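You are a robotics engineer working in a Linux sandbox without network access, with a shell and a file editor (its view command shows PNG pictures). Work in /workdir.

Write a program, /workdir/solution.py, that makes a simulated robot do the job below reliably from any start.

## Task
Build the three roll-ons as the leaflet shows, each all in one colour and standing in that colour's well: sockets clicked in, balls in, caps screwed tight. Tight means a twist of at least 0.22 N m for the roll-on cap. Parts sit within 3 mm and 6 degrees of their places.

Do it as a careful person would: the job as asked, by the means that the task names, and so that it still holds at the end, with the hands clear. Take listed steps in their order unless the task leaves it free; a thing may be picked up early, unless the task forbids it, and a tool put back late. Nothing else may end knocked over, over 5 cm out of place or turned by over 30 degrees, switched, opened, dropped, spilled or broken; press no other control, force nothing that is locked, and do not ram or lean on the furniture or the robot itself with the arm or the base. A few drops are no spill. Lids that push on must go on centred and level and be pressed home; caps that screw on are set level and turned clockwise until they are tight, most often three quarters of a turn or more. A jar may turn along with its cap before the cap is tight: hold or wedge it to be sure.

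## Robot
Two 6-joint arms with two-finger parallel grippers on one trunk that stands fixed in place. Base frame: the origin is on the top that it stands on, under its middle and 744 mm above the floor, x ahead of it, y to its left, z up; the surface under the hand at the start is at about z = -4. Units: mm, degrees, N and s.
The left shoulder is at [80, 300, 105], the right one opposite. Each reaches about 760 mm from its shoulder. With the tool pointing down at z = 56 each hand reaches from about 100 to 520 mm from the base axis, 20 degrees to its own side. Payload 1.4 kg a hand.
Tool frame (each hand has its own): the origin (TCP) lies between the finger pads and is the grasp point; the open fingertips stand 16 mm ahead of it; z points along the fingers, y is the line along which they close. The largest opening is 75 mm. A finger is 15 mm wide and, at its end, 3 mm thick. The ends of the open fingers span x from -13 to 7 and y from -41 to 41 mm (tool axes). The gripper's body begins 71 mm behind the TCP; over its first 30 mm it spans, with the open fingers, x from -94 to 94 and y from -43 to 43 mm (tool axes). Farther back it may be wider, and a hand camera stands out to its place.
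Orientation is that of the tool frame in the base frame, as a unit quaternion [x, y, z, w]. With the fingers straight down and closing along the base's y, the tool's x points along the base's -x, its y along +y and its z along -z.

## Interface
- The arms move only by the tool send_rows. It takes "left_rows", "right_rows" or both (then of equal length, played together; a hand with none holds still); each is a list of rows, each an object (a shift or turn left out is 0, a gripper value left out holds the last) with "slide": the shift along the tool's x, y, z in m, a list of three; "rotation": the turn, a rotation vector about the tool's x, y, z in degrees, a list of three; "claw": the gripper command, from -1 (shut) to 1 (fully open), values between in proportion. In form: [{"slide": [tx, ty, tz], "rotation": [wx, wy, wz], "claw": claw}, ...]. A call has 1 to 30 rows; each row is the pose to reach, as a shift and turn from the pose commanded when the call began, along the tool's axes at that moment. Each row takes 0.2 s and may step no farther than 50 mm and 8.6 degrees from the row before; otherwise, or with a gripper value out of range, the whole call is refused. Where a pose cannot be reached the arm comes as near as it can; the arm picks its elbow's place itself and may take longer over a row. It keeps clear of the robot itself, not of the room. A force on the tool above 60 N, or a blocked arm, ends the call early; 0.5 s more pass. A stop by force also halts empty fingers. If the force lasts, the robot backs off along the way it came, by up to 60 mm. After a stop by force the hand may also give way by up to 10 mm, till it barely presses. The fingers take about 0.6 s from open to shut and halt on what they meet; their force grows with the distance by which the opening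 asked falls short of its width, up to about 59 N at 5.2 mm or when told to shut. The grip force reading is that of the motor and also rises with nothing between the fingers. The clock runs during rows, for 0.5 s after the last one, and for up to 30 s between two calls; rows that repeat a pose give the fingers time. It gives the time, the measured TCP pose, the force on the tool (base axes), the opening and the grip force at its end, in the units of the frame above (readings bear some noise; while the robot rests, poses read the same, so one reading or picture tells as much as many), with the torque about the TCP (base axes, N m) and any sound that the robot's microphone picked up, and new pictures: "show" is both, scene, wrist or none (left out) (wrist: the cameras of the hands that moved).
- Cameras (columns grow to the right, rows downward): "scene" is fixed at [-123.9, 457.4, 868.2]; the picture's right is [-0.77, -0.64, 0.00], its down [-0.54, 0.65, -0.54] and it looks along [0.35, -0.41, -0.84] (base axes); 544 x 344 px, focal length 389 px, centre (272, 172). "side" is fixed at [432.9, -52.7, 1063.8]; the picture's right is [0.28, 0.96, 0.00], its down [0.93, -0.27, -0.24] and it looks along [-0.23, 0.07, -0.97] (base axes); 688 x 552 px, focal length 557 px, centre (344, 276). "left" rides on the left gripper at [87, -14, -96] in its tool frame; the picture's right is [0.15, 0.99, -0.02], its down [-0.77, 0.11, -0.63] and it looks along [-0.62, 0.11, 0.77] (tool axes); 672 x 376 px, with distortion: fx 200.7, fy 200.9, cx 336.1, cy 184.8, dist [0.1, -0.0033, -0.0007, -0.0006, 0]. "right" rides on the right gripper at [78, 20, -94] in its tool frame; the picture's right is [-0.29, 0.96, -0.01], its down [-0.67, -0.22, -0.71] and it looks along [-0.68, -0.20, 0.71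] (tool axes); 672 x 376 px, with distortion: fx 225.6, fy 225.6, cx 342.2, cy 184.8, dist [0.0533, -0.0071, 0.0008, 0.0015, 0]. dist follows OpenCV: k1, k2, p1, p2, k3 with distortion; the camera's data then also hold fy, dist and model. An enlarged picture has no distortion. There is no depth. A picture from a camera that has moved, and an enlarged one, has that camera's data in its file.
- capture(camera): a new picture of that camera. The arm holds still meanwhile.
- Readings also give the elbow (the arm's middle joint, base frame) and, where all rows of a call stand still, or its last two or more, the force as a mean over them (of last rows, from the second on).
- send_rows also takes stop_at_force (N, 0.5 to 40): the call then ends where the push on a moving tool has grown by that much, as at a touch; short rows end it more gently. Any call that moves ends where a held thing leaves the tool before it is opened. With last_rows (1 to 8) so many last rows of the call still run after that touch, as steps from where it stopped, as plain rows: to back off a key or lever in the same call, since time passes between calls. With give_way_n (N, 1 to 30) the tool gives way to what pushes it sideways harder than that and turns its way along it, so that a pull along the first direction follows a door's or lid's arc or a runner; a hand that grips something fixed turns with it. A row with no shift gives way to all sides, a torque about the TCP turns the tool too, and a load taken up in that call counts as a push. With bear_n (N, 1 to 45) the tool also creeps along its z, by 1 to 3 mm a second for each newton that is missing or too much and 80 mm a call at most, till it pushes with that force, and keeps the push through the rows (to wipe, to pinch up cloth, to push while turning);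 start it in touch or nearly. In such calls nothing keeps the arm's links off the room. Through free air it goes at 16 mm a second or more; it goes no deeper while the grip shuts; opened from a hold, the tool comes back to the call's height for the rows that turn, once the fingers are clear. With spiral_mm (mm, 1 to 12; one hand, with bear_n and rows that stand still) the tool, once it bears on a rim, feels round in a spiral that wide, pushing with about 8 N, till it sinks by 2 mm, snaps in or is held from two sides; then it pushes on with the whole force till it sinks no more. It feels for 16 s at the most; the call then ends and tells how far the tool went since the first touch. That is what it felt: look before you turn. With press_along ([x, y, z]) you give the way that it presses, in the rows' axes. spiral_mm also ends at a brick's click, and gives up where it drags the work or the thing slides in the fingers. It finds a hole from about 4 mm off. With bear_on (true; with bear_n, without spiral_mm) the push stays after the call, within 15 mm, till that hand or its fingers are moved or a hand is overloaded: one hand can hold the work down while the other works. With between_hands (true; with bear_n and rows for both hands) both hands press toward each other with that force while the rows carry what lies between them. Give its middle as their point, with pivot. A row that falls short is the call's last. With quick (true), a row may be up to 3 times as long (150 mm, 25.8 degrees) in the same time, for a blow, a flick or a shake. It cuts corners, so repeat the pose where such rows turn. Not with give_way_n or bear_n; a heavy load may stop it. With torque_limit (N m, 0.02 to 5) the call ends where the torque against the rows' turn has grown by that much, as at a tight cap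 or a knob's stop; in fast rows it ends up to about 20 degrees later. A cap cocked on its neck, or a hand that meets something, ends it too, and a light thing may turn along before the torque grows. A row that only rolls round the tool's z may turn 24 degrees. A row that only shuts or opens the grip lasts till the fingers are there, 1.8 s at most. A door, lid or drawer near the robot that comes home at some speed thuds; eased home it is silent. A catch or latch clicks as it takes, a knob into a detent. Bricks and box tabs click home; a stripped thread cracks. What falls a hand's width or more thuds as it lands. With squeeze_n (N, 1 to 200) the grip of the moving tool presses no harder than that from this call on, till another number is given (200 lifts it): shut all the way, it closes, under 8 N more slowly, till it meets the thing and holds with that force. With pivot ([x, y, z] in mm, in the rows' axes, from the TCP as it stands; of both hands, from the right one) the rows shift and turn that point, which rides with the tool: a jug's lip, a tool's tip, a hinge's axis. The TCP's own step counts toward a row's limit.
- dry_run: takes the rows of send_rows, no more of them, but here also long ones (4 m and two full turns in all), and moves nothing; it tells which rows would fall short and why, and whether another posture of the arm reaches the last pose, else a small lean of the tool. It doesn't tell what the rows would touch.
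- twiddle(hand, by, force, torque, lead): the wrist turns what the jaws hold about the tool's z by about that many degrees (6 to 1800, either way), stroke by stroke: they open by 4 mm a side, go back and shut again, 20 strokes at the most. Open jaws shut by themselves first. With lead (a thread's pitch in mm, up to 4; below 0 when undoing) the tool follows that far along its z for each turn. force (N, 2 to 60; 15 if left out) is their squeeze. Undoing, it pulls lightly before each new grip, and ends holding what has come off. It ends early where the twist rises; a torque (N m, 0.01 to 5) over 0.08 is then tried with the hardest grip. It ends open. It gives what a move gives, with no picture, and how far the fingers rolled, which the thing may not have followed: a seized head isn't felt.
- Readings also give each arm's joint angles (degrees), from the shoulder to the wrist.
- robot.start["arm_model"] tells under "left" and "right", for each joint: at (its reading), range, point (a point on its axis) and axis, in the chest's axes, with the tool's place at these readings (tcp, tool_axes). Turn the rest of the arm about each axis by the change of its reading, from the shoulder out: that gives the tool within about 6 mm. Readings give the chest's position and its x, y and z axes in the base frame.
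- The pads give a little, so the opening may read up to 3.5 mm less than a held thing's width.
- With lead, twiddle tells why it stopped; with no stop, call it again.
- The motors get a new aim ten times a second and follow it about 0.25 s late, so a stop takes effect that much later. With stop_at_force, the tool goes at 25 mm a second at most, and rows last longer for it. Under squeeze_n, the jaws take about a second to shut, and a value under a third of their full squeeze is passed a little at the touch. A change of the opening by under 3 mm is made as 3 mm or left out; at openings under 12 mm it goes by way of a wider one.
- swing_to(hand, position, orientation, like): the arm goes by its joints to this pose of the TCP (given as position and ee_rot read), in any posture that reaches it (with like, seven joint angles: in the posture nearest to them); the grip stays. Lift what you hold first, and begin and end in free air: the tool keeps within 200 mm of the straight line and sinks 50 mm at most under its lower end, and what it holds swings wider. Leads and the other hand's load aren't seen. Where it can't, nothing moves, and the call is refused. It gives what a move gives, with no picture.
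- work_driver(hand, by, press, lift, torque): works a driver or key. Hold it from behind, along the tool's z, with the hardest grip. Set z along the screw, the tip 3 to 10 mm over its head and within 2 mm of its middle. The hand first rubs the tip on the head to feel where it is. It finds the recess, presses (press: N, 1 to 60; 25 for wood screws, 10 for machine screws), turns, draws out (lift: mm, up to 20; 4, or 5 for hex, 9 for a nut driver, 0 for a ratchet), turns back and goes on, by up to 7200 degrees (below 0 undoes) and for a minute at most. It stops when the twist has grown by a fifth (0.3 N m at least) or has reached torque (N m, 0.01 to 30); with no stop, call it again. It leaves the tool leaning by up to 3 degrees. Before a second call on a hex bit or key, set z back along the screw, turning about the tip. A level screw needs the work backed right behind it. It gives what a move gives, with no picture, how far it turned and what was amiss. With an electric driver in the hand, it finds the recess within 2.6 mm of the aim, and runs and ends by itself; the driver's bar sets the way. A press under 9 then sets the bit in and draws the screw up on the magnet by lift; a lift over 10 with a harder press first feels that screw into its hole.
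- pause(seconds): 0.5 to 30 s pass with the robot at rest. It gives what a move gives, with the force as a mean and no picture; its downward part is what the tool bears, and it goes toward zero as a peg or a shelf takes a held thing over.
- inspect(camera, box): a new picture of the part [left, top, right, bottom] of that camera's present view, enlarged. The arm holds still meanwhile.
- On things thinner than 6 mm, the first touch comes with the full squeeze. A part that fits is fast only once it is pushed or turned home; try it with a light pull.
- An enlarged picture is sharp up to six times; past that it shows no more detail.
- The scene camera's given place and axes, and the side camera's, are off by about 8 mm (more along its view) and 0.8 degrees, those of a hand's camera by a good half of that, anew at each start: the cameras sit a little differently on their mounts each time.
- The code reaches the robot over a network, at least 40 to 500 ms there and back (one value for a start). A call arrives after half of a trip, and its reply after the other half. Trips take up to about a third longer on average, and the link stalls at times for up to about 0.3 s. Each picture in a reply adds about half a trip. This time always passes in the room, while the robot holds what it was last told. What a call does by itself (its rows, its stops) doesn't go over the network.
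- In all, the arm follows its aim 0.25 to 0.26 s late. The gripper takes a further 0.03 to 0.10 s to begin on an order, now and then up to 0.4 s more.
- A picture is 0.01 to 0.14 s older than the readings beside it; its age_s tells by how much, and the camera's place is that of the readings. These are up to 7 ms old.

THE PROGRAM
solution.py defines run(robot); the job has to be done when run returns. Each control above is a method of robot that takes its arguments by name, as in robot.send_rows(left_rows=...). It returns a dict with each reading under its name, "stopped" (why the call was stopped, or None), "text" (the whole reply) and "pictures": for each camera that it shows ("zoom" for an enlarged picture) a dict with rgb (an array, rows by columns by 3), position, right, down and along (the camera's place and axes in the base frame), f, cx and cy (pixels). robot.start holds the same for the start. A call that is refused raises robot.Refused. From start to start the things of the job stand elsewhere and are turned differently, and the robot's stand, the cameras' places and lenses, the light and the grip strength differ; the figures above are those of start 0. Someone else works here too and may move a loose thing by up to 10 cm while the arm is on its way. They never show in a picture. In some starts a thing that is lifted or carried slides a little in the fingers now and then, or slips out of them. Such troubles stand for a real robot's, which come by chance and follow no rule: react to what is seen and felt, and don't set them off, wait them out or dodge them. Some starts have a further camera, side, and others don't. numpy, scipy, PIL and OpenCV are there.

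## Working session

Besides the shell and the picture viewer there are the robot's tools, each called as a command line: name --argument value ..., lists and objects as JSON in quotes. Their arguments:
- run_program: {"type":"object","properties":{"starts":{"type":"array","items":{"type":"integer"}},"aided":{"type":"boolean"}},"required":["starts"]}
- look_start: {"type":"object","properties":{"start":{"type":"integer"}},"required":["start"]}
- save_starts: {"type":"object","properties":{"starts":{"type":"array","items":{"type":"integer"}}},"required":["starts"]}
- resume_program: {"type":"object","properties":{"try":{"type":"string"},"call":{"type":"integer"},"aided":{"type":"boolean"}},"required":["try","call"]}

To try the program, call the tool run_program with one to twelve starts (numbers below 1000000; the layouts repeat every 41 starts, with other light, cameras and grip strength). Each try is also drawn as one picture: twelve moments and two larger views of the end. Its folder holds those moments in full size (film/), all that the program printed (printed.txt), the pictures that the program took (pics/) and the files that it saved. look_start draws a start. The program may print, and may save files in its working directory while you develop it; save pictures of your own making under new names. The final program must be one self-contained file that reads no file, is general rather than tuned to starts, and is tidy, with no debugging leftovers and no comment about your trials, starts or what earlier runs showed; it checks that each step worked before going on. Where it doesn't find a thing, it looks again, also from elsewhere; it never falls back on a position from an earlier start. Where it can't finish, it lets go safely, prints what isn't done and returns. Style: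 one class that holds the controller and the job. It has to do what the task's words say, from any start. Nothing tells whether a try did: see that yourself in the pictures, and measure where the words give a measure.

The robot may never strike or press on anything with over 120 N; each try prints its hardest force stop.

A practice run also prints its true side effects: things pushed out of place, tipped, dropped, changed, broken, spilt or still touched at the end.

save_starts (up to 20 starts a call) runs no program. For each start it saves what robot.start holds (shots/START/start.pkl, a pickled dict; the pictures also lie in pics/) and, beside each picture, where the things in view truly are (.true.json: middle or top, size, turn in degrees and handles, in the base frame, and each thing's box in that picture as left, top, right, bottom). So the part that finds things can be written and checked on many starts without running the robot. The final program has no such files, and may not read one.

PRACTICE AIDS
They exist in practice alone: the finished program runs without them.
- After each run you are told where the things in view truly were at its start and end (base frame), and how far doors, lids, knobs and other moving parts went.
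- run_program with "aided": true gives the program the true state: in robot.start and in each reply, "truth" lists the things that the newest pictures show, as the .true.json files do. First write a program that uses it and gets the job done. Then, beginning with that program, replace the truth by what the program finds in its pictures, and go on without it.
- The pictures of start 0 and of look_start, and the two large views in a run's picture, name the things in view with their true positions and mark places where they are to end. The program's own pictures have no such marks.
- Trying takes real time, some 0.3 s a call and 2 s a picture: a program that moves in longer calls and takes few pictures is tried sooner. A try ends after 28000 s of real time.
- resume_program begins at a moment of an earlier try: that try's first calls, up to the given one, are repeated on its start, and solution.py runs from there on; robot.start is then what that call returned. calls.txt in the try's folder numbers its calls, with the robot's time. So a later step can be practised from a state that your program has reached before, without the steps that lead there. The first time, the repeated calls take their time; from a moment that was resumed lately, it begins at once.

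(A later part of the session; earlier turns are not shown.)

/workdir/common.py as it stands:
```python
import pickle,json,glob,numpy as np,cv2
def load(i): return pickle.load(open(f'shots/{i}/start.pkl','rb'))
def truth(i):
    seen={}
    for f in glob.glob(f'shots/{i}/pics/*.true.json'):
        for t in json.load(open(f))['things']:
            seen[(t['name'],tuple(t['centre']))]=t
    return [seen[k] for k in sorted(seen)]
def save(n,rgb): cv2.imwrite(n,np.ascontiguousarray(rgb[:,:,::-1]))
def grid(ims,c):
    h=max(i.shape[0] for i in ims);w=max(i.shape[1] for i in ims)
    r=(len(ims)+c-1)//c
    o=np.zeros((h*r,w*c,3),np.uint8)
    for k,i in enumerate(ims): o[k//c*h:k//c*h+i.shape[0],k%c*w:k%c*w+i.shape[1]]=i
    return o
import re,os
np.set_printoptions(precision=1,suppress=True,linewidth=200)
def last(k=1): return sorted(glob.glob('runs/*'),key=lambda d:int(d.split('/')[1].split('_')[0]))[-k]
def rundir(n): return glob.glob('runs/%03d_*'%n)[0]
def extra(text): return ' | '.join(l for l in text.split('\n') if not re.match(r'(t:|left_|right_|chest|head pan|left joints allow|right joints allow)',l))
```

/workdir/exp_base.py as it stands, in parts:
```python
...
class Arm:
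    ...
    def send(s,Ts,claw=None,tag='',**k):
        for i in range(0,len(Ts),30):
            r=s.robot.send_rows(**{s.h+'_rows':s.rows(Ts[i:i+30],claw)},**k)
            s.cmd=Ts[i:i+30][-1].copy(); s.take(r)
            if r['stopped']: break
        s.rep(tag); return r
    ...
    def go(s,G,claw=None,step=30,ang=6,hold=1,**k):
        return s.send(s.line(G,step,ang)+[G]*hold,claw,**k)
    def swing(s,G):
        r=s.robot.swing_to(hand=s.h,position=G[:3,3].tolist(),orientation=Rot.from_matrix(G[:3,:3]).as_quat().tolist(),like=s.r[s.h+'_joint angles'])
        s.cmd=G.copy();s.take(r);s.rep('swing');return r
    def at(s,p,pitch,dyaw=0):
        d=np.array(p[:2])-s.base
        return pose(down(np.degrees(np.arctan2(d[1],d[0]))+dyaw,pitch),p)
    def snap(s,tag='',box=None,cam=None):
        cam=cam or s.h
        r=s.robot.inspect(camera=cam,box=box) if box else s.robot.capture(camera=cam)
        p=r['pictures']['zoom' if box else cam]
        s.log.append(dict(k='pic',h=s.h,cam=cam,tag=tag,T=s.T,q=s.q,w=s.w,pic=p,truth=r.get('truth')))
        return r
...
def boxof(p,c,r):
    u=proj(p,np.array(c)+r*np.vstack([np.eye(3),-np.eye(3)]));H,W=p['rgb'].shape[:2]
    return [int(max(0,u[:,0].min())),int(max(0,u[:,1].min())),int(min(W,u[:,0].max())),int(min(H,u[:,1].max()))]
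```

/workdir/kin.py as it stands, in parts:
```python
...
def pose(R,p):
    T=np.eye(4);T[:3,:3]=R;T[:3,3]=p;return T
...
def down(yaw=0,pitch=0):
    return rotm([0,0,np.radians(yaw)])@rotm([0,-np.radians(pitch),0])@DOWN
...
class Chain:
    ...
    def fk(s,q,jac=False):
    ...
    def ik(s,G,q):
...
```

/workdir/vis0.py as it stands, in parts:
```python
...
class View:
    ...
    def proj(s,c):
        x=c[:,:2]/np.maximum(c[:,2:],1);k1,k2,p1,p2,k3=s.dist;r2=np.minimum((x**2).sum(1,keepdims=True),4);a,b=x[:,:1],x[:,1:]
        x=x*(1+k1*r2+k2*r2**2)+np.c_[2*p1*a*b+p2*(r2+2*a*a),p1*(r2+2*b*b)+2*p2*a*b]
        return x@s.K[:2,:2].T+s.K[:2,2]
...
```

```bash
cd /workdir; cat > e3.py <<'E'
def run(robot):
    log=[];rng=np.random.default_rng(0)
    try:
        a=Arm(robot,'left',log);b=Arm(robot,'right',log)
        a.swing(a.at([280,300,160],0));b.swing(b.at([280,-300,160],0))
        b.go(pose(down(90,48),[230,-110,140]))
        for yaw,c in ((-90,1),(0,1),(-90,-1)):
            a.go(pose(down(yaw,0),[230,40,75]),claw=c,hold=3)
            p=b.snap('g')['pictures']['right'];b.snap('gz',box=boxof(p,a.T[:3,3]+[0,0,50],85));log[-1]['other']=a.T
        b.go(b.at([280,-300,160],0))
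        band=np.radians([.25,.7,.55,.5,.35,.5])
        for G in (a.at([340,20,95],0),a.at([400,-40,95],35)):
            a.go(G);q0,_=a.ch.ik(G,a.q)
            for k in range(6):
                H=G.copy();H[:3,3]+=rng.uniform(-5,5,3);qd,_=a.ch.ik(H,a.q)
                for it in range(3):
                    e=qd-a.q;a.send([a.ch.fk(qd+band*np.clip(e/np.radians(.15),-1,1))]*2,tag='inv%d'%it);log[-1]['goal']=H;log[-1]['qd']=qd
            for k in range(6):
                H=G.copy();H[:3,3]+=rng.uniform(-5,5,3);qd,_=a.ch.ik(H,a.q)
                a.send([a.ch.fk(qd+band*m*(-1)**i) for i,m in enumerate(np.linspace(2,.7,10))]+[H],tag='dither');log[-1]['goal']=H;log[-1]['qd']=qd
            for k in range(3):
                H=G.copy();H[:3,3]+=rng.uniform(-5,5,3);qd,_=a.ch.ik(H,a.q)
                for it in range(3):
                    a.send([H]*(2 if it==0 else 20),tag='wait%d'%it);log[-1]['goal']=H;log[-1]['qd']=qd
        for p,pi,dy in (([230,40,30],0,0),([460,30,30],35,0),([230,20,30],30,50)):
            G=a.at(p,pi,dy);U=G.copy();U[2,3]=90;a.go(U);a.go(G)
            for z in (20,12,6,0,-6,-12,-20,-28,-12,0,30):
                H=G.copy();H[2,3]=z;r=a.go(H,step=6,hold=2,tag='press')
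                if a.F[2]>40 or r['stopped']:break
            a.go(U)
    finally:
        pickle.dump(log,open('log.pkl','wb'))
E
cat kin.py exp_base.py e3.py > solution.py
```

```text
(no output)
```

run_program --starts '[5]'

```text
start 5: the program ran to its end; ended at 247 s after 120 calls; force stops 0; side effects: none; picture: runs/006_start5/film.png
truly, at the start (base frame, mm): marble holder middle [341.0, -21.0, 13.0], turned 95.0 degrees; roll-on bottle middle [363.0, 214.0, 38.0], turned -3.0 degrees; roller ball middle [312.0, -259.0, 20.0], turned 29.0 degrees; roll-on bottle middle [449.0, -322.0, 38.0], turned -147.0 degrees; roller ball middle [327.0, -335.0, 20.0], turned -22.0 degrees; roll-on bottle middle [449.0, -381.0, 38.0], turned -178.0 degrees; roller ball middle [342.0, -411.0, 20.0], turned -71.0 degrees; ball socket middle [276.0, 207.0, 15.0], turned -83.0 degrees; roll-on cap middle [353.0, 364.0, 27.0], turned 103.0 degrees; ball socket middle [227.0, 366.0, 15.0], turned 126.0 degrees; roll-on cap middle [416.0, -220.0, 27.0], turned 14.0 degrees; ball socket middle [230.0, 300.0, 15.0], turned -88.0 degrees; roll-on cap middle [360.0, 291.0, 27.0], turned -96.0 degrees; parts tray middle [384.0, -324.0, 6.0], turned -79.0 degrees; parts tray middle [307.0, 293.0, 6.0], turned -83.0 degrees; roll-on set leaflet middle [641.0, -36.0, 131.0], turned -85.0 degrees
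truly, at the end (base frame, mm): marble holder middle [341.0, -21.0, 13.0], turned 95.0 degrees; roll-on bottle middle [363.0, 214.0, 38.0], turned -3.0 degrees; roller ball middle [312.0, -259.0, 20.0], turned 29.0 degrees; roll-on bottle middle [449.0, -322.0, 38.0], turned -147.0 degrees; roller ball middle [327.0, -335.0, 20.0], turned -22.0 degrees; roll-on bottle middle [449.0, -381.0, 38.0], turned -178.0 degrees; roller ball middle [342.0, -411.0, 20.0], turned -71.0 degrees; ball socket middle [276.0, 207.0, 15.0], turned -83.0 degrees; roll-on cap middle [353.0, 364.0, 27.0], turned 103.0 degrees; ball socket middle [227.0, 366.0, 15.0], turned 126.0 degrees; roll-on cap middle [416.0, -220.0, 27.0], turned 14.0 degrees; ball socket middle [230.0, 300.0, 15.0], turned -88.0 degrees; roll-on cap middle [360.0, 291.0, 27.0], turned -96.0 degrees; parts tray middle [384.0, -324.0, 6.0], turned -79.0 degrees; parts tray middle [307.0, 293.0, 6.0], turned -83.0 degrees; roll-on set leaflet middle [641.0, -36.0, 131.0], turned -85.0 degrees
```

```bash
cd /workdir; python3 -c "
from common import *; from vis0 import *
L=pickle.load(open(last()+'/log.pkl','rb'))
np.set_printoptions(precision=2)
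for t in ('inv0','inv1','inv2','dither','wait0','wait1','wait2'):
    E=[e for e in L if e.get('tag')==t];d=np.array([e['T'][:3,3]-e['goal'][:3,3] for e in E]);q=np.degrees([e['q']-e['qd'] for e in E])
    print(t,d.mean(0),d.std(0),q.mean(0),q.std(0))
np.set_printoptions(precision=1)
for e in L:
    if e['k']=='mv' and (e['tag']=='press' or 'reach' in e['text']): print(e['cmd'][2,3].round(),e['T'][:3,3],np.degrees(e['qc']-e['q']),e['F'],e['M']*100,extra(e['text'])[:60])
ims=[]
for e in L:
    if 'other' in e:
        v=View(e['pic']);T=e['other'];n=0 if abs(T[1,0])>.7 else 1
        u,w=np.meshgrid(np.arange(-120,120,.4),np.arange(-150,30,.4));X=np.zeros((u.size,3));X[:,1-n]=u.ravel();X[:,2]=w.ravel()
        uv=v.proj(app(inv(v.T)@T,X)).astype(np.float32).reshape(*u.shape,2);im=cv2.remap(v.rgb,uv[...,0],uv[...,1],1);im=(255*(im/255)**.5).astype(np.uint8)
        im[::50,::3]=(255,0,0);im[::3,::50]=(255,0,0);ims.append(im)
save('tmp/a.png',grid(ims,3))
"
```

```text
inv0 [-178.67  -84.93    0.8 ] [57.38  2.89  2.76] [ 25.66  -2.34   2.67   8.29 -15.17 -57.62] [ 1.39  3.61  6.91 11.46 15.3   1.31]
inv1 [-178.71  -84.78    0.66] [57.42  2.82  2.7 ] [ 25.66  -2.31   2.68   8.31 -15.16 -57.62] [ 1.38  3.57  6.87 11.45 15.31  1.3 ]
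inv2 [-178.73  -84.91    0.67] [57.43  2.8   2.71] [ 25.66  -2.3    2.68   8.28 -15.16 -57.61] [ 1.38  3.58  6.87 11.41 15.31  1.29]
dither [-179.89  -85.54    2.38] [56.85  2.75  2.09] [ 25.8   -2.54   2.62   8.55 -15.45 -58.32] [ 1.33  3.94  7.32 11.93 15.17  1.29]
wait0 [-181.45  -85.31   -0.56] [59.35  2.73  1.27] [ 25.98  -2.27   2.82   8.41 -15.28 -58.13] [ 1.03  3.7   7.27 11.89 15.08  1.53]
wait1 [-181.45  -85.31   -0.56] [59.35  2.73  1.27] [ 25.98  -2.27   2.82   8.41 -15.28 -58.13] [ 1.03  3.7   7.27 11.89 15.08  1.53]
wait2 [-181.45  -85.31   -0.56] [59.35  2.73  1.27] [ 25.98  -2.27   2.82   8.41 -15.28 -58.13] [ 1.03  3.7   7.27 11.89 15.08  1.53]
75.0 [229.7  51.7  78.8] [ 1.5  1.4 -1.1 -1.   0.4 -2. ] [-0.6  3.  -0.4] [-1.  4.  2.] left hand out of reach, approached as far as the arm can: ro
75.0 [230.   50.9  78.7] [-8.7 -1.   2.1 -1.6  0.4 77.7] [ 0.1  1.3 -0.7] [3. 1. 2.] left hand out of reach, approached as far as the arm can: ro
20.0 [230.7  45.6  27.8] [ -7.3   9.7 -10.8   1.5   0.3  79.1] [-0.4 -0.8  1.1] [4. 3. 0.] 
12.0 [231.   44.9  19.4] [ -7.3   9.4 -10.8   1.8   0.3  79.1] [-0.4  0.   1. ] [4. 2. 3.] 
6.0 [230.9  44.9  18. ] [ -7.3   9.8 -10.3   0.9   0.3  79. ] [-3.1 -0.8  8. ] [-1.  3. -2.] 
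0.0 [230.8  44.8  17.7] [-7.3 10.4 -9.6 -0.3  0.3 79. ] [-2.4 -1.4 11.2] [-5.  8. -1.] 
-6.0 [230.7  44.9  17.2] [-7.3 10.9 -9.  -1.5  0.3 79. ] [-1.3 -1.4 14.6] [ 4. 18. -4.] 
-12.0 [230.5  44.9  16.8] [-7.3 11.5 -8.5 -2.5  0.3 79. ] [-2.8 -1.6 19.9] [-1. 27. -6.] 
-20.0 [230.4  45.   16.4] [-7.5 12.5 -8.1 -3.8  0.2 78.9] [-4.4 -1.5 25.3] [ 1. 28. -2.] 
-28.0 [229.3  46.5  14.9] [-7.7 13.4 -7.7 -5.2 -0.1 78.6] [-4.6 -0.3 28.3] [-4. 33. -9.] 
-12.0 [230.5  44.9  17.1] [-7.6 11.8 -8.9 -2.  -0.1 78.7] [-3.  -0.7 19. ] [ 0. 29. -3.] 
0.0 [230.4  44.7  17.7] [ -7.6  10.8 -10.2   0.3  -0.1  78.7] [-1.6 -0.4 12.7] [ 2. 20.  5.] 
30.0 [229.2  50.2  26.1] [ -7.4   8.4 -12.2   2.7  -0.1  79. ] [-0.8 -0.8 -0.4] [-3.  2.  3.] 
20.0 [ 240.2 -182.7   32. ] [-30.2 -14.2  27.9 -26.6  27.9  51.3] [ 0.5 -0.2  0.3] [ 3. -4.  0.] 
12.0 [ 240.  -182.8   25.9] [-30.3 -13.8  27.9 -27.   27.9  51.2] [1.3 0.8 6.1] [ 1. -4. -4.] 
6.0 [ 239.9 -182.8   25.7] [-30.3 -13.1  28.  -27.7  27.9  51.2] [ 1.9 -0.5  8.7] [ 7. -6. -1.] 
0.0 [ 239.7 -182.7   25.5] [-30.1 -12.1  27.8 -28.   28.5  51.2] [2.1 0.  8.3] [14.  4. -3.] 
-6.0 [ 239.6 -182.7   25.2] [-30.1 -11.5  28.1 -28.9  28.5  51. ] [2.3 0.9 9.5] [13.  0. -4.] 
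-12.0 [ 239.8 -182.6   24.6] [-30.  -10.8  28.4 -29.7  28.9  51. ] [ 3.   1.5 12.7] [13.  1. -4.] 
-20.0 [ 239.6 -182.7   24.2] [-30.   -9.8  28.7 -30.7  28.9  50.6] [ 2.4  2.  15.1] [17. -1. -4.] 
-28.0 [ 239.7 -182.6   23.7] [-29.7  -8.8  28.8 -31.7  29.6  50.6] [ 2.1  4.1 18.8] [24.  2. -3.] 
-12.0 [ 239.7 -182.5   24.6] [-29.7 -10.5  27.6 -28.8  29.6  50.6] [ 0.6  3.4 11.7] [18.  1.  0.] 
0.0 [ 240.  -182.    25.1] [-29.7 -11.6  26.4 -26.5  29.6  50.6] [-1.   5.2  4.4] [ 6. 10. -3.] 
30.0 [ 236.  -181.    38.8] [-30.2 -14.1  26.4 -25.2  29.1  50.7] [-1.8  4.2 -0.5] [-4.  2. -2.] 
20.0 [211.9  45.1  28.3] [ 12.1  11.  -10.1   5.4  44.7  91.2] [-0.5  0.   1.8] [ 3.  4. -5.] 
12.0 [211.7  45.3  22. ] [12.1 11.  -9.8  4.9 44.7 91.1] [-0.3  2.3  7.9] [-1.  0. -7.] 
6.0 [211.6  45.2  21.7] [12.1 11.7 -9.   3.5 44.7 91. ] [ 0.3  3.6 10.4] [ 2.  1. -9.] 
0.0 [211.3  45.1  21.3] [12.1 12.5 -8.5  2.3 44.9 90.8] [-1.9  5.2 16.5] [15.  7. -5.] 
-6.0 [211.  45.  21.] [12.1 13.3 -8.2  1.3 44.8 90.7] [-1.5  6.2 22.4] [22. 10. -3.] 
-12.0 [210.1  45.4  18.9] [12.2 14.  -7.9  0.5 45.1 90.4] [-1.5  8.9 26.3] [26.  8. -5.] 
-20.0 [210.   45.9  17.3] [12.5 14.8 -7.3 -1.1 45.7 90.4] [-3.4 11.5 34.3] [33. 14. -6.] 
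-28.0 [208.7  47.2  15.1] [12.6 16.  -7.  -2.8 45.8 90. ] [-2.8 15.2 40.4] [ 36.  11. -12.] 
```

View /workdir/tmp/a.png

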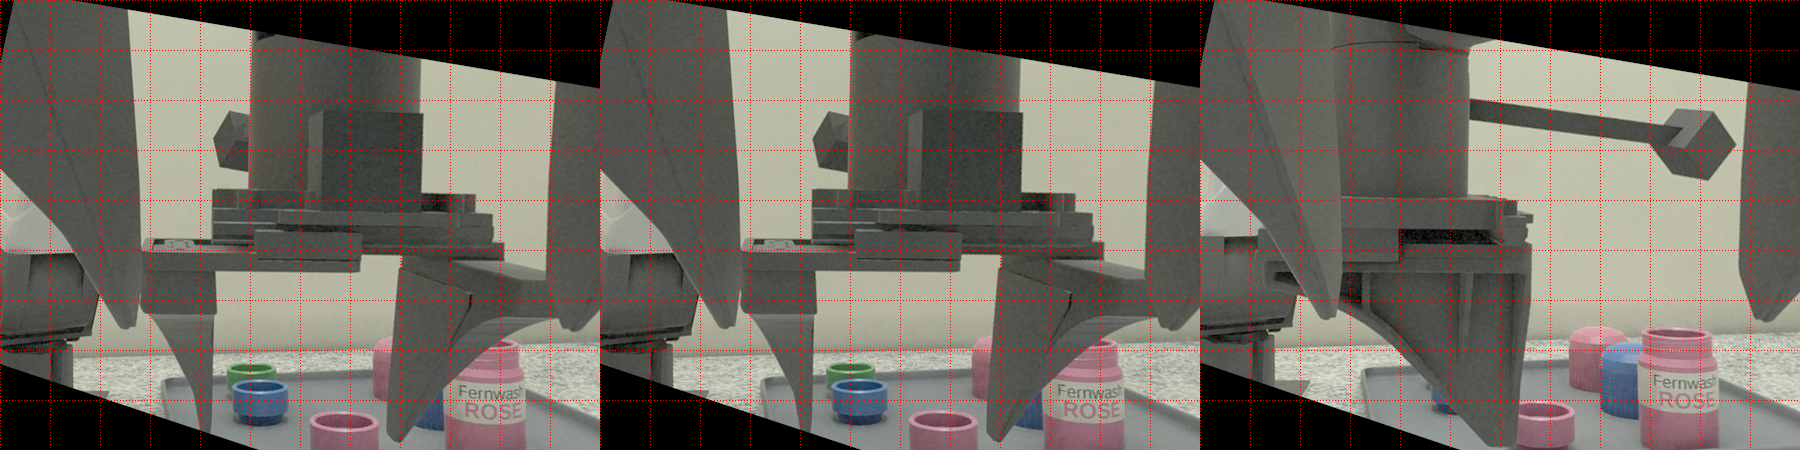

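```bash
cd /workdir; python3 -c "
from common import *
L=pickle.load(open(last()+'/log.pkl','rb'))
for e in L:
    if e['k']=='mv' and ('reach' in e['text']): print(extra(e['text']))
"
python3 - <<'E'
s=open('/workdir/e3.py').read()
s=s.replace("[230,-110,140]","[230,-150,100]").replace("down(90,48)","down(90,50)").replace("claw=c,hold=3)\n","claw=c,hold=3);a.swing(a.cmd)\n").replace("((-90,1),(0,1),(-90,-1))","((-90,1),(0,-1),(-90,-1))")
open('/workdir/e3.py','w').write(s)
E
cat kin.py exp_base.py e3.py > solution.py
```

```text
left hand out of reach, approached as far as the arm can: row 15 (row 15: the arm would meet the other arm; short by 8.0 mm and 3.0 degrees)
left hand out of reach, approached as far as the arm can: row 1 (row 1: the arm would meet the other arm; short by 0.0 mm and 5.0 degrees)
```

run_program --starts '[5]' --aided true

```text
start 5: the program ran to its end; ended at 258 s after 126 calls; force stops 0; side effects: none; picture: runs/007_start5/film.png
truly, at the start (base frame, mm): marble holder middle [341.0, -21.0, 13.0], turned 95.0 degrees; roll-on bottle middle [363.0, 214.0, 38.0], turned -3.0 degrees; roller ball middle [312.0, -259.0, 20.0], turned 29.0 degrees; roll-on bottle middle [449.0, -322.0, 38.0], turned -147.0 degrees; roller ball middle [327.0, -335.0, 20.0], turned -22.0 degrees; roll-on bottle middle [449.0, -381.0, 38.0], turned -178.0 degrees; roller ball middle [342.0, -411.0, 20.0], turned -71.0 degrees; ball socket middle [276.0, 207.0, 15.0], turned -83.0 degrees; roll-on cap middle [353.0, 364.0, 27.0], turned 103.0 degrees; ball socket middle [227.0, 366.0, 15.0], turned 126.0 degrees; roll-on cap middle [416.0, -220.0, 27.0], turned 14.0 degrees; ball socket middle [230.0, 300.0, 15.0], turned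 -88.0 degrees; roll-on cap middle [360.0, 291.0, 27.0], turned -96.0 degrees; parts tray middle [384.0, -324.0, 6.0], turned -79.0 degrees; parts tray middle [307.0, 293.0, 6.0], turned -83.0 degrees; roll-on set leaflet middle [641.0, -36.0, 131.0], turned -85.0 degrees
truly, at the end (base frame, mm): marble holder middle [385.0, -48.0, 13.0], turned 95.0 degrees; roll-on bottle middle [363.0, 214.0, 38.0], turned -3.0 degrees; roller ball middle [312.0, -259.0, 20.0], turned 29.0 degrees; roll-on bottle middle [449.0, -322.0, 38.0], turned -147.0 degrees; roller ball middle [327.0, -335.0, 20.0], turned -22.0 degrees; roll-on bottle middle [449.0, -381.0, 38.0], turned -178.0 degrees; roller ball middle [342.0, -411.0, 20.0], turned -71.0 degrees; ball socket middle [276.0, 207.0, 15.0], turned -83.0 degrees; roll-on cap middle [353.0, 364.0, 27.0], turned 103.0 degrees; ball socket middle [227.0, 366.0, 15.0], turned 126.0 degrees; roll-on cap middle [416.0, -220.0, 27.0], turned 14.0 degrees; ball socket middle [230.0, 300.0, 15.0], turned -88.0 degrees; roll-on cap middle [360.0, 291.0, 27.0], turned -96.0 degrees; parts tray middle [384.0, -324.0, 6.0], turned -79.0 degrees; parts tray middle [307.0, 293.0, 6.0], turned -83.0 degrees; roll-on set leaflet middle [641.0, -36.0, 131.0], turned -85.0 degrees
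```

```bash
cd /workdir; python3 -c "
from common import *; from vis0 import *
L=pickle.load(open(last()+'/log.pkl','rb'))
np.set_printoptions(precision=2)
for t in ('inv0','inv1','inv2','dither','wait0','wait1','wait2'):
    E=[e for e in L if e.get('tag')==t];d=np.array([e['T'][:3,3]-e['goal'][:3,3] for e in E]);q=np.degrees([e['q']-e['qd'] for e in E])
    print(t,d.mean(0),d.std(0),q.mean(0),q.std(0))
np.set_printoptions(precision=1)
ch=Chain(load(5)['arm_model']['left'],np.array([0,0,105.]))
for e in L:
    if e['k']=='mv' and (e['tag']=='press' or 'reach' in e['text']):
        Jm=ch.fk(e['q'],True)[1];print(e['cmd'][2,3].round(),e['T'][:3,3],np.degrees(e['qc']-e['q']),e['F'],(e['M']*100).round().astype(int),'tau',-Jm.T@np.r_[e['F']/1000,e['M']],extra(e['text'])[:160])
ims=[]
for e in L:
    if 'other' in e:
        v=View(e['pic']);T=e['other'];n=0 if abs(T[1,0])>.7 else 1
        u,w=np.meshgrid(np.arange(-120,120,.4),np.arange(-140,40,.4));X=np.zeros((u.size,3));X[:,1-n]=u.ravel();X[:,2]=w.ravel()
        uv=v.proj(app(inv(v.T)@T,X)).astype(np.float32).reshape(*u.shape,2);im=cv2.remap(v.rgb,uv[...,0],uv[...,1],1);im=(255*(im/255)**.5).astype(np.uint8)
        im[::50,::3]=(255,0,0);im[::3,::50]=(255,0,0);ims.append(im)
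save('tmp/a.png',grid(ims,3))
"
```

```text
inv0 [-0.57  0.64 -0.98] [1.01 0.89 2.11] [-0.01  0.    0.21 -0.03  0.06  0.08] [0.08 0.27 0.36 0.14 0.08 0.14]
inv1 [-0.5   0.42 -1.02] [1.07 0.7  1.47] [ 0.02 -0.02  0.16 -0.03  0.02 -0.01] [0.06 0.12 0.27 0.17 0.06 0.09]
inv2 [-0.15  0.4  -0.64] [0.69 0.82 1.26] [-0.01 -0.01  0.16 -0.08  0.01  0.03] [0.08 0.12 0.18 0.17 0.07 0.13]
dither [-0.8   0.76 -1.93] [0.93 0.89 1.39] [-0.01  0.1   0.19  0.06  0.02 -0.05] [0.07 0.12 0.26 0.15 0.07 0.08]
wait0 [ 0.23  0.05 -2.66] [1.17 1.32 2.98] [-0.03  0.54 -0.33  0.26 -0.13 -0.23] [0.08 0.69 0.51 0.43 0.04 0.14]
wait1 [ 0.1   0.1  -2.79] [1.08 1.34 3.07] [-0.03  0.54 -0.31  0.26 -0.13 -0.23] [0.08 0.69 0.49 0.43 0.04 0.14]
wait2 [ 0.1   0.1  -2.79] [1.08 1.34 3.07] [-0.03  0.54 -0.31  0.26 -0.13 -0.23] [0.08 0.69 0.49 0.43 0.04 0.14]
20.0 [231.2  38.8  26.3] [ 0.1  0.5  0.8 -0.9  0.1  0.2] [-0.9  0.8  0.9] [4 3 2] tau [-0.1  0.1 -0.3 -0.4  0.1 -0. ] 
12.0 [231.1  38.2  17.4] [ 0.   0.4  0.8 -0.8  0.1  0.1] [ 0.1 -0.1  0.8] [4 0 1] tau [ 0.   0.2  0.2 -0.  -0.  -0. ] 
6.0 [231.2  38.8  16.1] [ 0.1  0.9  1.3 -1.7  0.1  0.1] [ 0.9 -0.2  8.9] [-7 -6 -1] tau [ 0.2  2.8  2.  -0.1 -0.1  0. ] 
0.0 [231.   38.5  15.8] [ 0.   1.5  2.  -2.9  0.1  0.1] [ 1.9 -1.4 10.7] [-9 -5  0] tau [ 0.3  3.4  2.9  0.2 -0.1  0. ] 
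-6.0 [230.9  38.5  15.5] [ 0.   1.9  2.6 -4.1  0.1  0.1] [ 1.1 -2.5 13.6] [-6 -6 -5] tau [-0.2  4.3  3.6  0.2  0.1  0. ] 
-12.0 [230.8  38.4  15.1] [ 0.   2.6  3.1 -5.2  0.1  0.1] [ 2.5 -2.1 17. ] [ 0 -1  0] tau [ 0.3  5.3  4.3  0.  -0.2  0. ] 
-20.0 [230.8  38.5  14.9] [ 0.   3.5  3.6 -6.5  0.1  0.1] [ 1.  -1.5 22.2] [-2  0 -1] tau [-0.   6.7  4.9 -0.5  0.   0. ] 
-28.0 [229.6  39.7  13.1] [ 0.   4.4  4.  -8.   0.1  0. ] [ 1.  -2.1 25.3] [ 0 -4 -2] tau [-0.1  7.6  5.6 -0.5  0.   0. ] 
-12.0 [230.6  38.2  15.3] [-0.1  2.8  2.8 -4.8  0.1  0.1] [ 1.3 -1.6 16.1] [-1  3  3] tau [ 0.1  4.9  3.8 -0.2 -0.  -0. ] 
0.0 [230.8  38.7  15.7] [ 0.   1.8  1.6 -2.4  0.1  0.1] [-0.1 -1.2 11.3] [ 5 -4 -5] tau [-0.3  3.4  2.5 -0.2  0.1  0. ] 
30.0 [229.4  41.6  25.8] [ 0.  -0.6 -0.4  0.3  0.1  0.2] [-0.5 -0.1 -0.3] [-5 -1 -5] tau [-0.2 -0.1 -0.1  0.   0.1  0. ] 
20.0 [461.2  28.6  28. ] [-0.3  0.6  0.6 -0.7 -0.4  0.4] [-0.3  0.6  1.5] [5 2 4] tau [ 0.2  0.6  0.3 -0.  -0.1  0. ] 
12.0 [461.6  28.9  23.1] [-0.2  1.   0.9 -1.2 -0.4  0.4] [-2.1  1.3  7. ] [1 0 0] tau [-0.   3.   1.6  0.2 -0.   0. ] 
6.0 [461.6  28.8  22.7] [-0.2  1.5  1.5 -2.3 -0.4  0.4] [-2.8  1.2 10. ] [7 3 2] tau [-0.3  4.3  2.4  0.3  0.  -0. ] 
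0.0 [461.4  28.6  22.5] [-0.2  2.1  1.9 -3.1 -0.4  0.4] [-3.3  2.7 11.4] [ 3  5 -2] tau [ 0.2  4.9  2.5  0.2 -0.1  0. ] 
-6.0 [461.3  28.6  22.1] [-0.2  2.8  2.2 -4.  -0.4  0.4] [-3.3  2.8 14.2] [ 7  9 -5] tau [ 0.2  6.1  3.3  0.4 -0.1  0.1] 
-12.0 [461.1  28.6  21.4] [-0.2  3.5  2.4 -4.6 -0.4  0.3] [-5.7  3.5 16.4] [10 11 -2] tau [-0.2  6.9  3.3  0.1  0.   0. ] 
-20.0 [460.9  28.6  20.9] [-0.3  4.5  2.4 -5.3 -0.4  0.3] [-7.   5.9 18.7] [10 15 -4] tau [ 0.4  7.7  3.3 -0.2 -0.2  0.1] 
-28.0 [460.9  28.6  20.4] [-0.3  5.5  2.7 -6.4 -0.4  0.3] [-9.5  5.8 23.4] [14 20  0] tau [-0.3  9.7  4.2 -0.1  0.1 -0. ] 
-12.0 [460.9  28.8  21.3] [-0.2  3.9  1.4 -3.5 -0.3  0.3] [-6.7  3.6 14.9] [13 18  2] tau [-0.4  6.1  2.5 -0.3  0.1 -0. ] 
0.0 [460.8  28.8  22.2] [-0.2  2.8  0.3 -1.3 -0.3  0.4] [-5.2  3.4  8.8] [ 9 10  0] tau [-0.   3.4  0.9 -0.5 -0.   0. ] 
30.0 [459.1  30.8  30.7] [-0.1  0.4 -0.6  0.4 -0.3  0.4] [-2.4  1.  -1.5] [ 3 -5 -2] tau [-0.3 -0.9 -1.3 -0.7  0.1  0. ] 
20.0 [231.1  19.4  25.2] [ 0.3  0.9  0.3 -0.3  0.6  0.5] [-0.2  0.6  1. ] [ 4  6 -2] tau [ 0.   0.2  0.  -0.2 -0.   0.1] 
12.0 [230.8  19.5  22.2] [ 0.3  1.4  0.9 -1.5  0.5  0.4] [-2.   2.4  6.8] [-1 -4  2] tau [-0.1  1.9  0.9 -0.3 -0.2  0.1] 
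6.0 [230.6  19.5  22. ] [ 0.1  2.1  1.6 -2.9  0.2  0.4] [-2.   0.5  9.8] [11 12 -1] tau [-0.5  2.7  2.1  0.  -0.   0.1] 
0.0 [231.   19.9  21.7] [-0.1  2.9  2.1 -4.  -0.4  0.4] [-3.4  1.6 17. ] [ 7 12  2] tau [-0.7  4.9  3.6  0.1 -0.2  0. ] 
-6.0 [231.   19.9  21.1] [-0.3  3.7  2.4 -5.1 -0.8  0.4] [-6.4  2.1 20.9] [9 8 3] tau [-1.4  5.9  4.1 -0.1 -0.   0.1] 
-12.0 [230.8  19.9  20.8] [-0.5  4.7  2.7 -6.1 -1.1  0.4] [-6.4  3.1 25.7] [14 11  6] tau [-1.2  7.2  5.1 -0.1 -0.3  0.1] 
-20.0 [230.4  20.9  17.6] [-0.6  5.4  3.1 -7.4 -1.1  0.6] [-8.6  5.  28.3] [19 13  6] tau [-1.5  7.7  4.8 -0.7 -0.2  0.2] 
-28.0 [229.6  21.2  16.6] [-0.8  6.6  3.6 -9.1 -1.5  0.6] [-11.1   6.7  35.7] [30 20  9] tau [-1.9  9.5  5.7 -1.  -0.3  0.3] 
-12.0 [230.5  20.   21. ] [-0.8  5.   2.1 -5.3 -1.5  0.7] [-6.6  4.6 25.5] [18 15  6] tau [-1.   7.   4.5 -0.5 -0.4  0.2] 
0.0 [230.8  20.3  21.5] [-0.7  3.6  0.8 -2.5 -1.5  0.7] [-5.9  6.  14.9] [15 10  3] tau [-0.6  3.7  1.3 -1.2 -0.2  0.3] 
30.0 [230.3  22.3  28.4] [-0.2  0.4 -0.9  0.8 -0.6  0.5] [-1.   1.  -0.3] [ 0 -7  2] tau [-0.1 -0.2 -0.5 -0.3  0.   0. ] 
```

View /workdir/tmp/a.png

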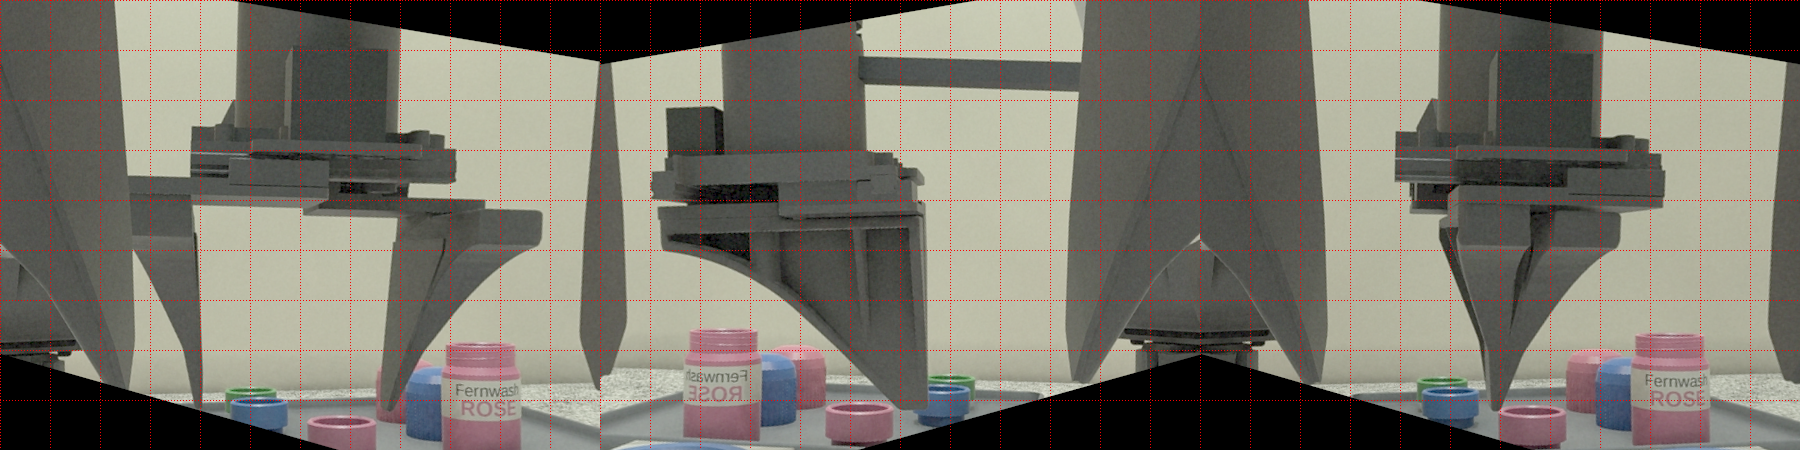

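```bash
cd /workdir; cat > e4.py <<'E'
def run(robot):
    log=[]
    try:
        a=Arm(robot,'left',log)
        a.swing(a.at([280,300,160],0))
        for p,pi,dy in (([230,40,30],0,0),([250,-20,30],35,0)):
            G=a.at(p,pi,dy);U=G.copy();U[2,3]=110;a.swing(U);a.go(G,claw=0)
            H=G.copy();H[2,3]=5;a.go(H,step=6,tag='touch');q0=a.q.copy();Jm=a.ch.fk(q0,True)[1]
            d0=Jm.T@[0,0,-.022,0,0,0]/[80,80,80,40,40,40]
            def to(d,tag):
                a.go(a.ch.fk(q0+d),step=8,ang=3,hold=4,tag=tag)
            to(d0,'base')
            for j,vals in ((3,(4,8,0,-4,-8,0) if pi==0 else (4,8,12,16,20,10,0)),(4,(4,8,0,-8,0)),(5,(2,0,-2,0)),(0,(1.5,0,-1.5,0))):
                for v in vals:
                    d=d0.copy();d[j]+=np.radians(v);to(d,f'j{j+1} {v}')
                if pi: break
            a.go(G,step=8)
            if pi:
                a.go(U);a.swing(U);a.go(G);H[2,3]=15;a.go(H,step=6,tag='touch')
                for n in (15,30):
                    a.send([a.cmd]*10,tag='bear',bear_n=n,press_along=(a.cmd[:3,:3].T@[0,0,-1]).tolist())
                a.send([a.cmd]*3,tag='after')
            a.go(U,tag='up')
    finally:
        pickle.dump(log,open('log.pkl','wb'))
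E
cat kin.py exp_base.py e4.py > solution.py
```

```text
(no output)
```

run_program --starts '[5,46]' --aided true

```text
start 5: the program ran to its end; ended at 99 s after 46 calls; force stops 0; side effects: none; picture: runs/008_start5/film.png
truly, at the start (base frame, mm): marble holder middle [341.0, -21.0, 13.0], turned 95.0 degrees; roll-on bottle middle [363.0, 214.0, 38.0], turned -3.0 degrees; roller ball middle [312.0, -259.0, 20.0], turned 29.0 degrees; roll-on bottle middle [449.0, -322.0, 38.0], turned -147.0 degrees; roller ball middle [327.0, -335.0, 20.0], turned -22.0 degrees; roll-on bottle middle [449.0, -381.0, 38.0], turned -178.0 degrees; roller ball middle [342.0, -411.0, 20.0], turned -71.0 degrees; ball socket middle [276.0, 207.0, 15.0], turned -83.0 degrees; roll-on cap middle [353.0, 364.0, 27.0], turned 103.0 degrees; ball socket middle [227.0, 366.0, 15.0], turned 126.0 degrees; roll-on cap middle [416.0, -220.0, 27.0], turned 14.0 degrees; ball socket middle [230.0, 300.0, 15.0], turned -88.0 degrees; roll-on cap middle [360.0, 291.0, 27.0], turned -96.0 degrees; parts tray middle [384.0, -324.0, 6.0], turned -79.0 degrees; parts tray middle [307.0, 293.0, 6.0], turned -83.0 degrees; roll-on set leaflet middle [641.0, -36.0, 131.0], turned -85.0 degrees
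truly, at the end (base frame, mm): marble holder middle [341.0, -21.0, 13.0], turned 95.0 degrees; roll-on bottle middle [363.0, 214.0, 38.0], turned -3.0 degrees; roller ball middle [312.0, -259.0, 20.0], turned 29.0 degrees; roll-on bottle middle [449.0, -322.0, 38.0], turned -147.0 degrees; roller ball middle [327.0, -335.0, 20.0], turned -22.0 degrees; roll-on bottle middle [449.0, -381.0, 38.0], turned -178.0 degrees; roller ball middle [342.0, -411.0, 20.0], turned -71.0 degrees; ball socket middle [276.0, 207.0, 15.0], turned -83.0 degrees; roll-on cap middle [353.0, 364.0, 27.0], turned 103.0 degrees; ball socket middle [227.0, 366.0, 15.0], turned 126.0 degrees; roll-on cap middle [416.0, -220.0, 27.0], turned 14.0 degrees; ball socket middle [230.0, 300.0, 15.0], turned -88.0 degrees; roll-on cap middle [413.0, 269.0, 27.0], turned -95.0 degrees; parts tray middle [384.0, -324.0, 6.0], turned -79.0 degrees; parts tray middle [307.0, 293.0, 6.0], turned -83.0 degrees; roll-on set leaflet middle [641.0, -36.0, 131.0], turned -85.0 degrees

start 46: the program ran to its end; ended at 96 s after 46 calls; force stops 0; side effects: none; picture: runs/008_start46/film.png
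truly, at the start (base frame, mm): marble holder middle [341.0, -21.0, 13.0], turned 95.0 degrees; roll-on bottle middle [363.0, 214.0, 38.0], turned -3.0 degrees; roller ball middle [312.0, -259.0, 20.0], turned 29.0 degrees; roll-on bottle middle [449.0, -322.0, 38.0], turned -147.0 degrees; roller ball middle [327.0, -335.0, 20.0], turned -22.0 degrees; roll-on bottle middle [449.0, -381.0, 38.0], turned -178.0 degrees; roller ball middle [342.0, -411.0, 20.0], turned -71.0 degrees; ball socket middle [276.0, 207.0, 15.0], turned -83.0 degrees; roll-on cap middle [353.0, 364.0, 27.0], turned 103.0 degrees; ball socket middle [227.0, 366.0, 15.0], turned 126.0 degrees; roll-on cap middle [416.0, -220.0, 27.0], turned 14.0 degrees; ball socket middle [230.0, 300.0, 15.0], turned -88.0 degrees; roll-on cap middle [360.0, 291.0, 27.0], turned -96.0 degrees; parts tray middle [384.0, -324.0, 6.0], turned -79.0 degrees; parts tray middle [307.0, 293.0, 6.0], turned -83.0 degrees; roll-on set leaflet middle [641.0, -36.0, 131.0], turned -85.0 degrees
truly, at the end (base frame, mm): marble holder middle [341.0, -21.0, 13.0], turned 95.0 degrees; roll-on bottle middle [363.0, 214.0, 38.0], turned -3.0 degrees; roller ball middle [312.0, -259.0, 20.0], turned 29.0 degrees; roll-on bottle middle [449.0, -322.0, 38.0], turned -147.0 degrees; roller ball middle [327.0, -335.0, 20.0], turned -22.0 degrees; roll-on bottle middle [449.0, -381.0, 38.0], turned -178.0 degrees; roller ball middle [342.0, -411.0, 20.0], turned -71.0 degrees; ball socket middle [276.0, 207.0, 15.0], turned -83.0 degrees; roll-on cap middle [353.0, 364.0, 27.0], turned 103.0 degrees; ball socket middle [227.0, 366.0, 15.0], turned 126.0 degrees; roll-on cap middle [416.0, -220.0, 27.0], turned 14.0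 degrees; ball socket middle [230.0, 300.0, 15.0], turned -88.0 degrees; roll-on cap middle [360.0, 291.0, 27.0], turned -96.0 degrees; parts tray middle [384.0, -324.0, 6.0], turned -79.0 degrees; parts tray middle [307.0, 293.0, 6.0], turned -83.0 degrees; roll-on set leaflet middle [641.0, -36.0, 131.0], turned -85.0 degrees
```

```bash
cd /workdir; python3 -c "
from common import *; from vis0 import *
for k in (2,1):
  L=pickle.load(open(last(k)+'/log.pkl','rb'))
  ch=Chain(load(5)['arm_model']['left'],np.array([0,0,105.]))
  for e in L[:(99 if k==2 else 14)]:
    if e['k']=='mv' and (e['tag'] not in ('','swing') or 'reach' in e['text']):
        Jm=ch.fk(e['q'],True)[1];print(e['tag'],e['T'][:3,3],np.degrees(e['qc']-e['q']),e['F'],'tau',-Jm.T@np.r_[e['F']/1000,e['M']],extra(e['text'])[:260])
" | sed 's/  */ /g'
```

```text
touch [229.8 37.9 16. ] [ 0. 1.2 1.1 -1.6 0.3 -0.4] [-0.2 -1.8 9.5] tau [-0.3 3. 2.4 0. -0. -0.1] 
base [228.7 38.1 14.7] [-0.1 4.4 2.9 -1.2 0.1 -0.1] [ 1.4 -3.7 19.8] tau [-0.2 6.2 5.1 0.1 -0. -0.1] 
j4 4 [227.4 39.5 15. ] [-0.1 4.3 3.1 2.1 0.2 -0. ] [ 0.3 -3.9 17.7] tau [-0.6 5.5 4.6 0.1 0.2 -0.1] 
j4 8 [226.7 39.9 15.1] [-0.2 4. 3.4 5.6 0.3 -0. ] [ 3.3 -4.6 14.5] tau [ 0.1 4.9 4.8 0.9 -0.2 0. ] 
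j4 0 [228.9 37.9 14.6] [-0.1 4. 3.4 -1.8 0.1 -0.1] [ 0.4 -3.2 18.9] tau [-0.4 5.9 4.7 -0. 0.1 -0.1] 
j4 -4 [229.5 37.6 14.5] [-0.1 4.3 3. -5.2 0. -0.1] [-0.4 -0.5 19.7] tau [-0.2 5.9 4. -0.7 -0. -0.1] 
j4 -8 [229.9 37.2 14.4] [-0.1 4.4 2.9 -9. -0.1 -0.2] [-1.3 -0.8 23.4] tau [-0.5 6.8 4.5 -1. 0.1 -0. ] 
j4 0 [228.7 37.8 14.5] [-0.2 4.4 2.9 -1.3 0.1 -0.1] [ 0.4 -2.4 19.2] tau [-0.3 5.8 4.4 -0.3 0. -0. ] 
j5 4 [229.5 38.5 14.7] [-0.1 4.4 3. -1.4 3.7 -0.1] [-0.4 -3. 19.2] tau [-0.6 5.9 4.6 -0.1 0.5 -0.1] 
j5 8 [229.7 38.9 15.1] [-0.7 4.3 3.1 -1.6 6.5 -0.7] [-2.3 -2.9 19.5] tau [-1.1 6. 4.3 -0.4 1. -0.2] 
j5 0 [228.8 38.2 14.6] [-0.1 4.3 3.1 -1.4 0.1 -0.2] [ 0.6 -1.8 18.2] tau [-0.2 5.5 4.1 -0.3 0.2 0. ] 
j5 -8 [226.9 35.9 15. ] [ 0.4 4.4 3.1 -1.3 -5.9 0.3] [ 3.3 -1.1 21. ] tau [ 0.7 6.5 5. -0.1 -0.8 0.1] 
j5 0 [228.8 38.1 15. ] [ 0.1 4.3 3.1 -1.5 0.6 -0. ] [ 0. -3.3 17. ] tau [-0.6 5.2 4.2 -0. 0. -0. ] 
j6 2 [228.6 37.9 14.8] [-0.1 4.3 3.1 -1.5 0.1 1.4] [ 2.5 -3.6 20.2] tau [-0.1 6.3 5.4 0.2 -0.2 0.1] 
j6 0 [228.7 38. 14.8] [-0.1 4.3 3.1 -1.5 0.1 -0.4] [ 0.1 -3.2 19.1] tau [-0.5 5.9 4.7 -0. 0.1 -0.1] 
j6 -2 [228.8 38. 14.8] [-0.1 4.3 3.1 -1.5 0.1 -2.3] [-0.1 -4.8 19.4] tau [-0.6 6. 5.1 0.2 0.2 -0.3] 
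j6 0 [228.8 38. 14.9] [-0.1 4.3 3.1 -1.5 0.1 -0.4] [ 1.3 -2.9 19.1] tau [-0.1 5.9 4.8 0. -0. -0.1] 
j1 1.5 [227.1 36.5 14.7] [ 1. 4.2 3.2 -1.5 0.1 -0.5] [ 2.3 -0.1 20.6] tau [ 0.8 6.3 4.6 -0.4 -0.2 -0.1] 
j1 0 [228.9 37.9 14.7] [-0.1 4.3 3.1 -1.5 0.1 -0.5] [ 1.8 -3.8 18.8] tau [-0.2 5.9 5. 0.2 0.2 -0. ] 
j1 -1.5 [229.6 38.7 14.7] [-1.3 4.3 3. -1.4 0.2 -0.4] [-2.1 -5.3 20.6] tau [-1.5 6.3 5.1 -0.1 0.4 -0.1] 
j1 0 [228.9 38. 14.8] [ 0. 4.3 3.1 -1.5 0.2 -0.4] [ 0. -2.1 19.8] tau [-0.4 6.1 4.5 -0.3 -0.1 -0. ] 
up [229.6 39.7 102.7] [ 0.1 -0.9 -0.6 0.7 0.3 -0.1] [ 0.5 -0.3 -1.9] tau [ 0.1 -0.5 -0.2 0.2 -0.1 -0. ] 
touch [251.8 -20.5 24.2] [ 0.1 2.5 1.8 -3.7 -0.4 -0.4] [-1.7 7.2 16.1] tau [ 0.7 5. 2.7 0. -0.1 0. ] 
base [249.4 -17.9 18.6] [ 0.1 5.5 4. 4.4 0.6 -0.2] [-1.8 4.5 23.6] tau [ 0.3 7.6 5.7 1.2 0.1 -0.1] 
j4 4 [247.8 -17.2 17.5] [-0. 5.4 4. 7.9 0.7 -0.2] [-2.2 3.2 21.1] tau [-0.1 6.9 5.3 1.2 0.3 -0.1] 
j4 8 [247.3 -16.6 17.6] [ 0.1 5.4 4.1 11.5 0.8 -0.2] [ 0.1 0.8 19.1] tau [ 0.2 6.6 5.9 1.8 0.2 -0.1] 
j4 12 [245.8 -15.6 17.4] [-0. 5.3 4.5 14.6 1. -0.2] [ 1.1 -1.3 17.9] tau [ 0.1 6.5 6.4 2.3 0.1 -0.1] 
j4 16 [244.4 -16. 18.6] [-0.1 5.3 5. 17.8 1.1 -0.2] [ 2.9 -4.4 16.2] tau [ 0.1 6.1 7. 2.8 0.2 -0.1] 
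j4 20 [243.8 -16. 18.3] [-0.2 5. 5.5 21.1 1.2 -0.2] [ 4.1 -7.5 15.8] tau [-0.1 6.3 8. 3.5 0.2 -0.1] 
j4 10 [246.2 -16.1 18.9] [-0. 5.2 5. 12. 0.9 -0.2] [ 0.9 -1.4 21.1] tau [-0. 7.4 7.2 2.4 0.2 -0.1] 
j4 0 [249. -18.6 18.4] [-0. 5.4 4. 4.4 0.5 -0.2] [-2.7 5.9 25.4] tau [ 0.2 8.2 5.8 1.1 0.2 -0.1] 
touch [250.7 -21.3 24.5] [-0. 1.1 1. -1.6 -0.1 -0.2] [-1.7 4. 9.6] tau [ 0.1 3. 1.6 -0. 0.1 -0. ] 
bear [250.2 -21.3 24.2] [-0.1 1.2 0.6 -1.1 -0.1 -0.3] [-3. 6.8 17.1] tau [ 0.2 5.3 2.9 0. 0.2 -0. ] 
bear [249.7 -20.3 19.2] [-0. 1.3 -1. 1. -0. -0.3] [-7.7 13.5 30.8] tau [ 0.1 9.2 4.2 -0.4 0.2 -0.2] 
after [249.7 -20.3 19.2] [-0. 1.3 -1. 1. -0. -0.3] [-8.1 14. 31.1] tau [ 0.1 9.2 4. -0.6 0.2 -0.1] 
up [249.5 -18.6 70. ] [ 0.1 -2.2 -6.8 8.3 0.1 -0.1] [ 0.1 0.5 -1.4] tau [ 0.2 -0.5 -0.5 -0.2 -0. -0. ] 
touch [229.5 37. 16.1] [-0.1 1. 1.5 -1.9 0.5 -0.4] [-0.6 -0.7 8.8] tau [-0.3 2.7 1.9 -0.2 -0. -0. ] 
base [228.4 37.2 14.9] [-0.1 4.4 2.8 -1.2 0.1 -0. ] [ 0.3 -2.2 17.4] tau [-0.4 5.3 4. -0.2 -0.1 0. ] 
j4 4 [227.3 38.8 15. ] [-0.2 4. 3.3 1.9 0.1 0.1] [ 0.5 -4.6 17.3] tau [-0.6 5.5 4.7 0.3 0.1 -0.1] 
j4 8 [226.8 39.3 15.1] [-0.2 4. 3.3 5.7 0.2 0.1] [ 2.5 -4.8 15.5] tau [-0.2 5.1 4.8 0.7 -0.1 -0. ] 
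j4 0 [228.3 37.1 14.8] [-0.2 4. 3.3 -1.7 -0. -0. ] [ 1.6 -1.9 19.4] tau [ 0.1 6. 4.6 -0.2 -0.2 0. ] 
j4 -4 [229.3 36.9 14.5] [-0.1 4.2 3. -5.3 -0. -0. ] [ 0.9 -2.1 21.1] tau [-0.1 6.5 4.9 -0.3 -0.1 -0. ] 
j4 -8 [229.5 36.4 14.4] [-0.2 4.4 2.7 -8.8 -0.1 -0.1] [-1.6 -0.1 22.4] tau [-0.5 6.4 4. -1.2 0.1 -0. ] 
j4 0 [228.3 37. 15. ] [-0.2 4.3 2.9 -1.3 -0. -0. ] [ 1.1 -2.6 18.5] tau [-0.1 5.7 4.5 -0.1 -0.1 -0. ] 
j5 4 [229.1 38. 14.8] [-0.2 4.3 2.9 -1.4 3.6 -0.1] [-0.6 -1.2 17.2] tau [-0.3 5.2 3.7 -0.4 0.5 -0.1] 
j5 8 [229.8 38.7 15. ] [-0.4 4.3 3. -1.5 6.8 -0.3] [-1.6 -4.3 18.9] tau [-1.2 5.8 4.5 -0.1 1.1 -0.1] 
j5 0 [228.3 37.3 14.6] [-0.2 4.3 2.9 -1.3 -0.2 -0.1] [ 0.6 -1.4 17.9] tau [-0. 5.5 4. -0.3 0.4 -0.1] 
```

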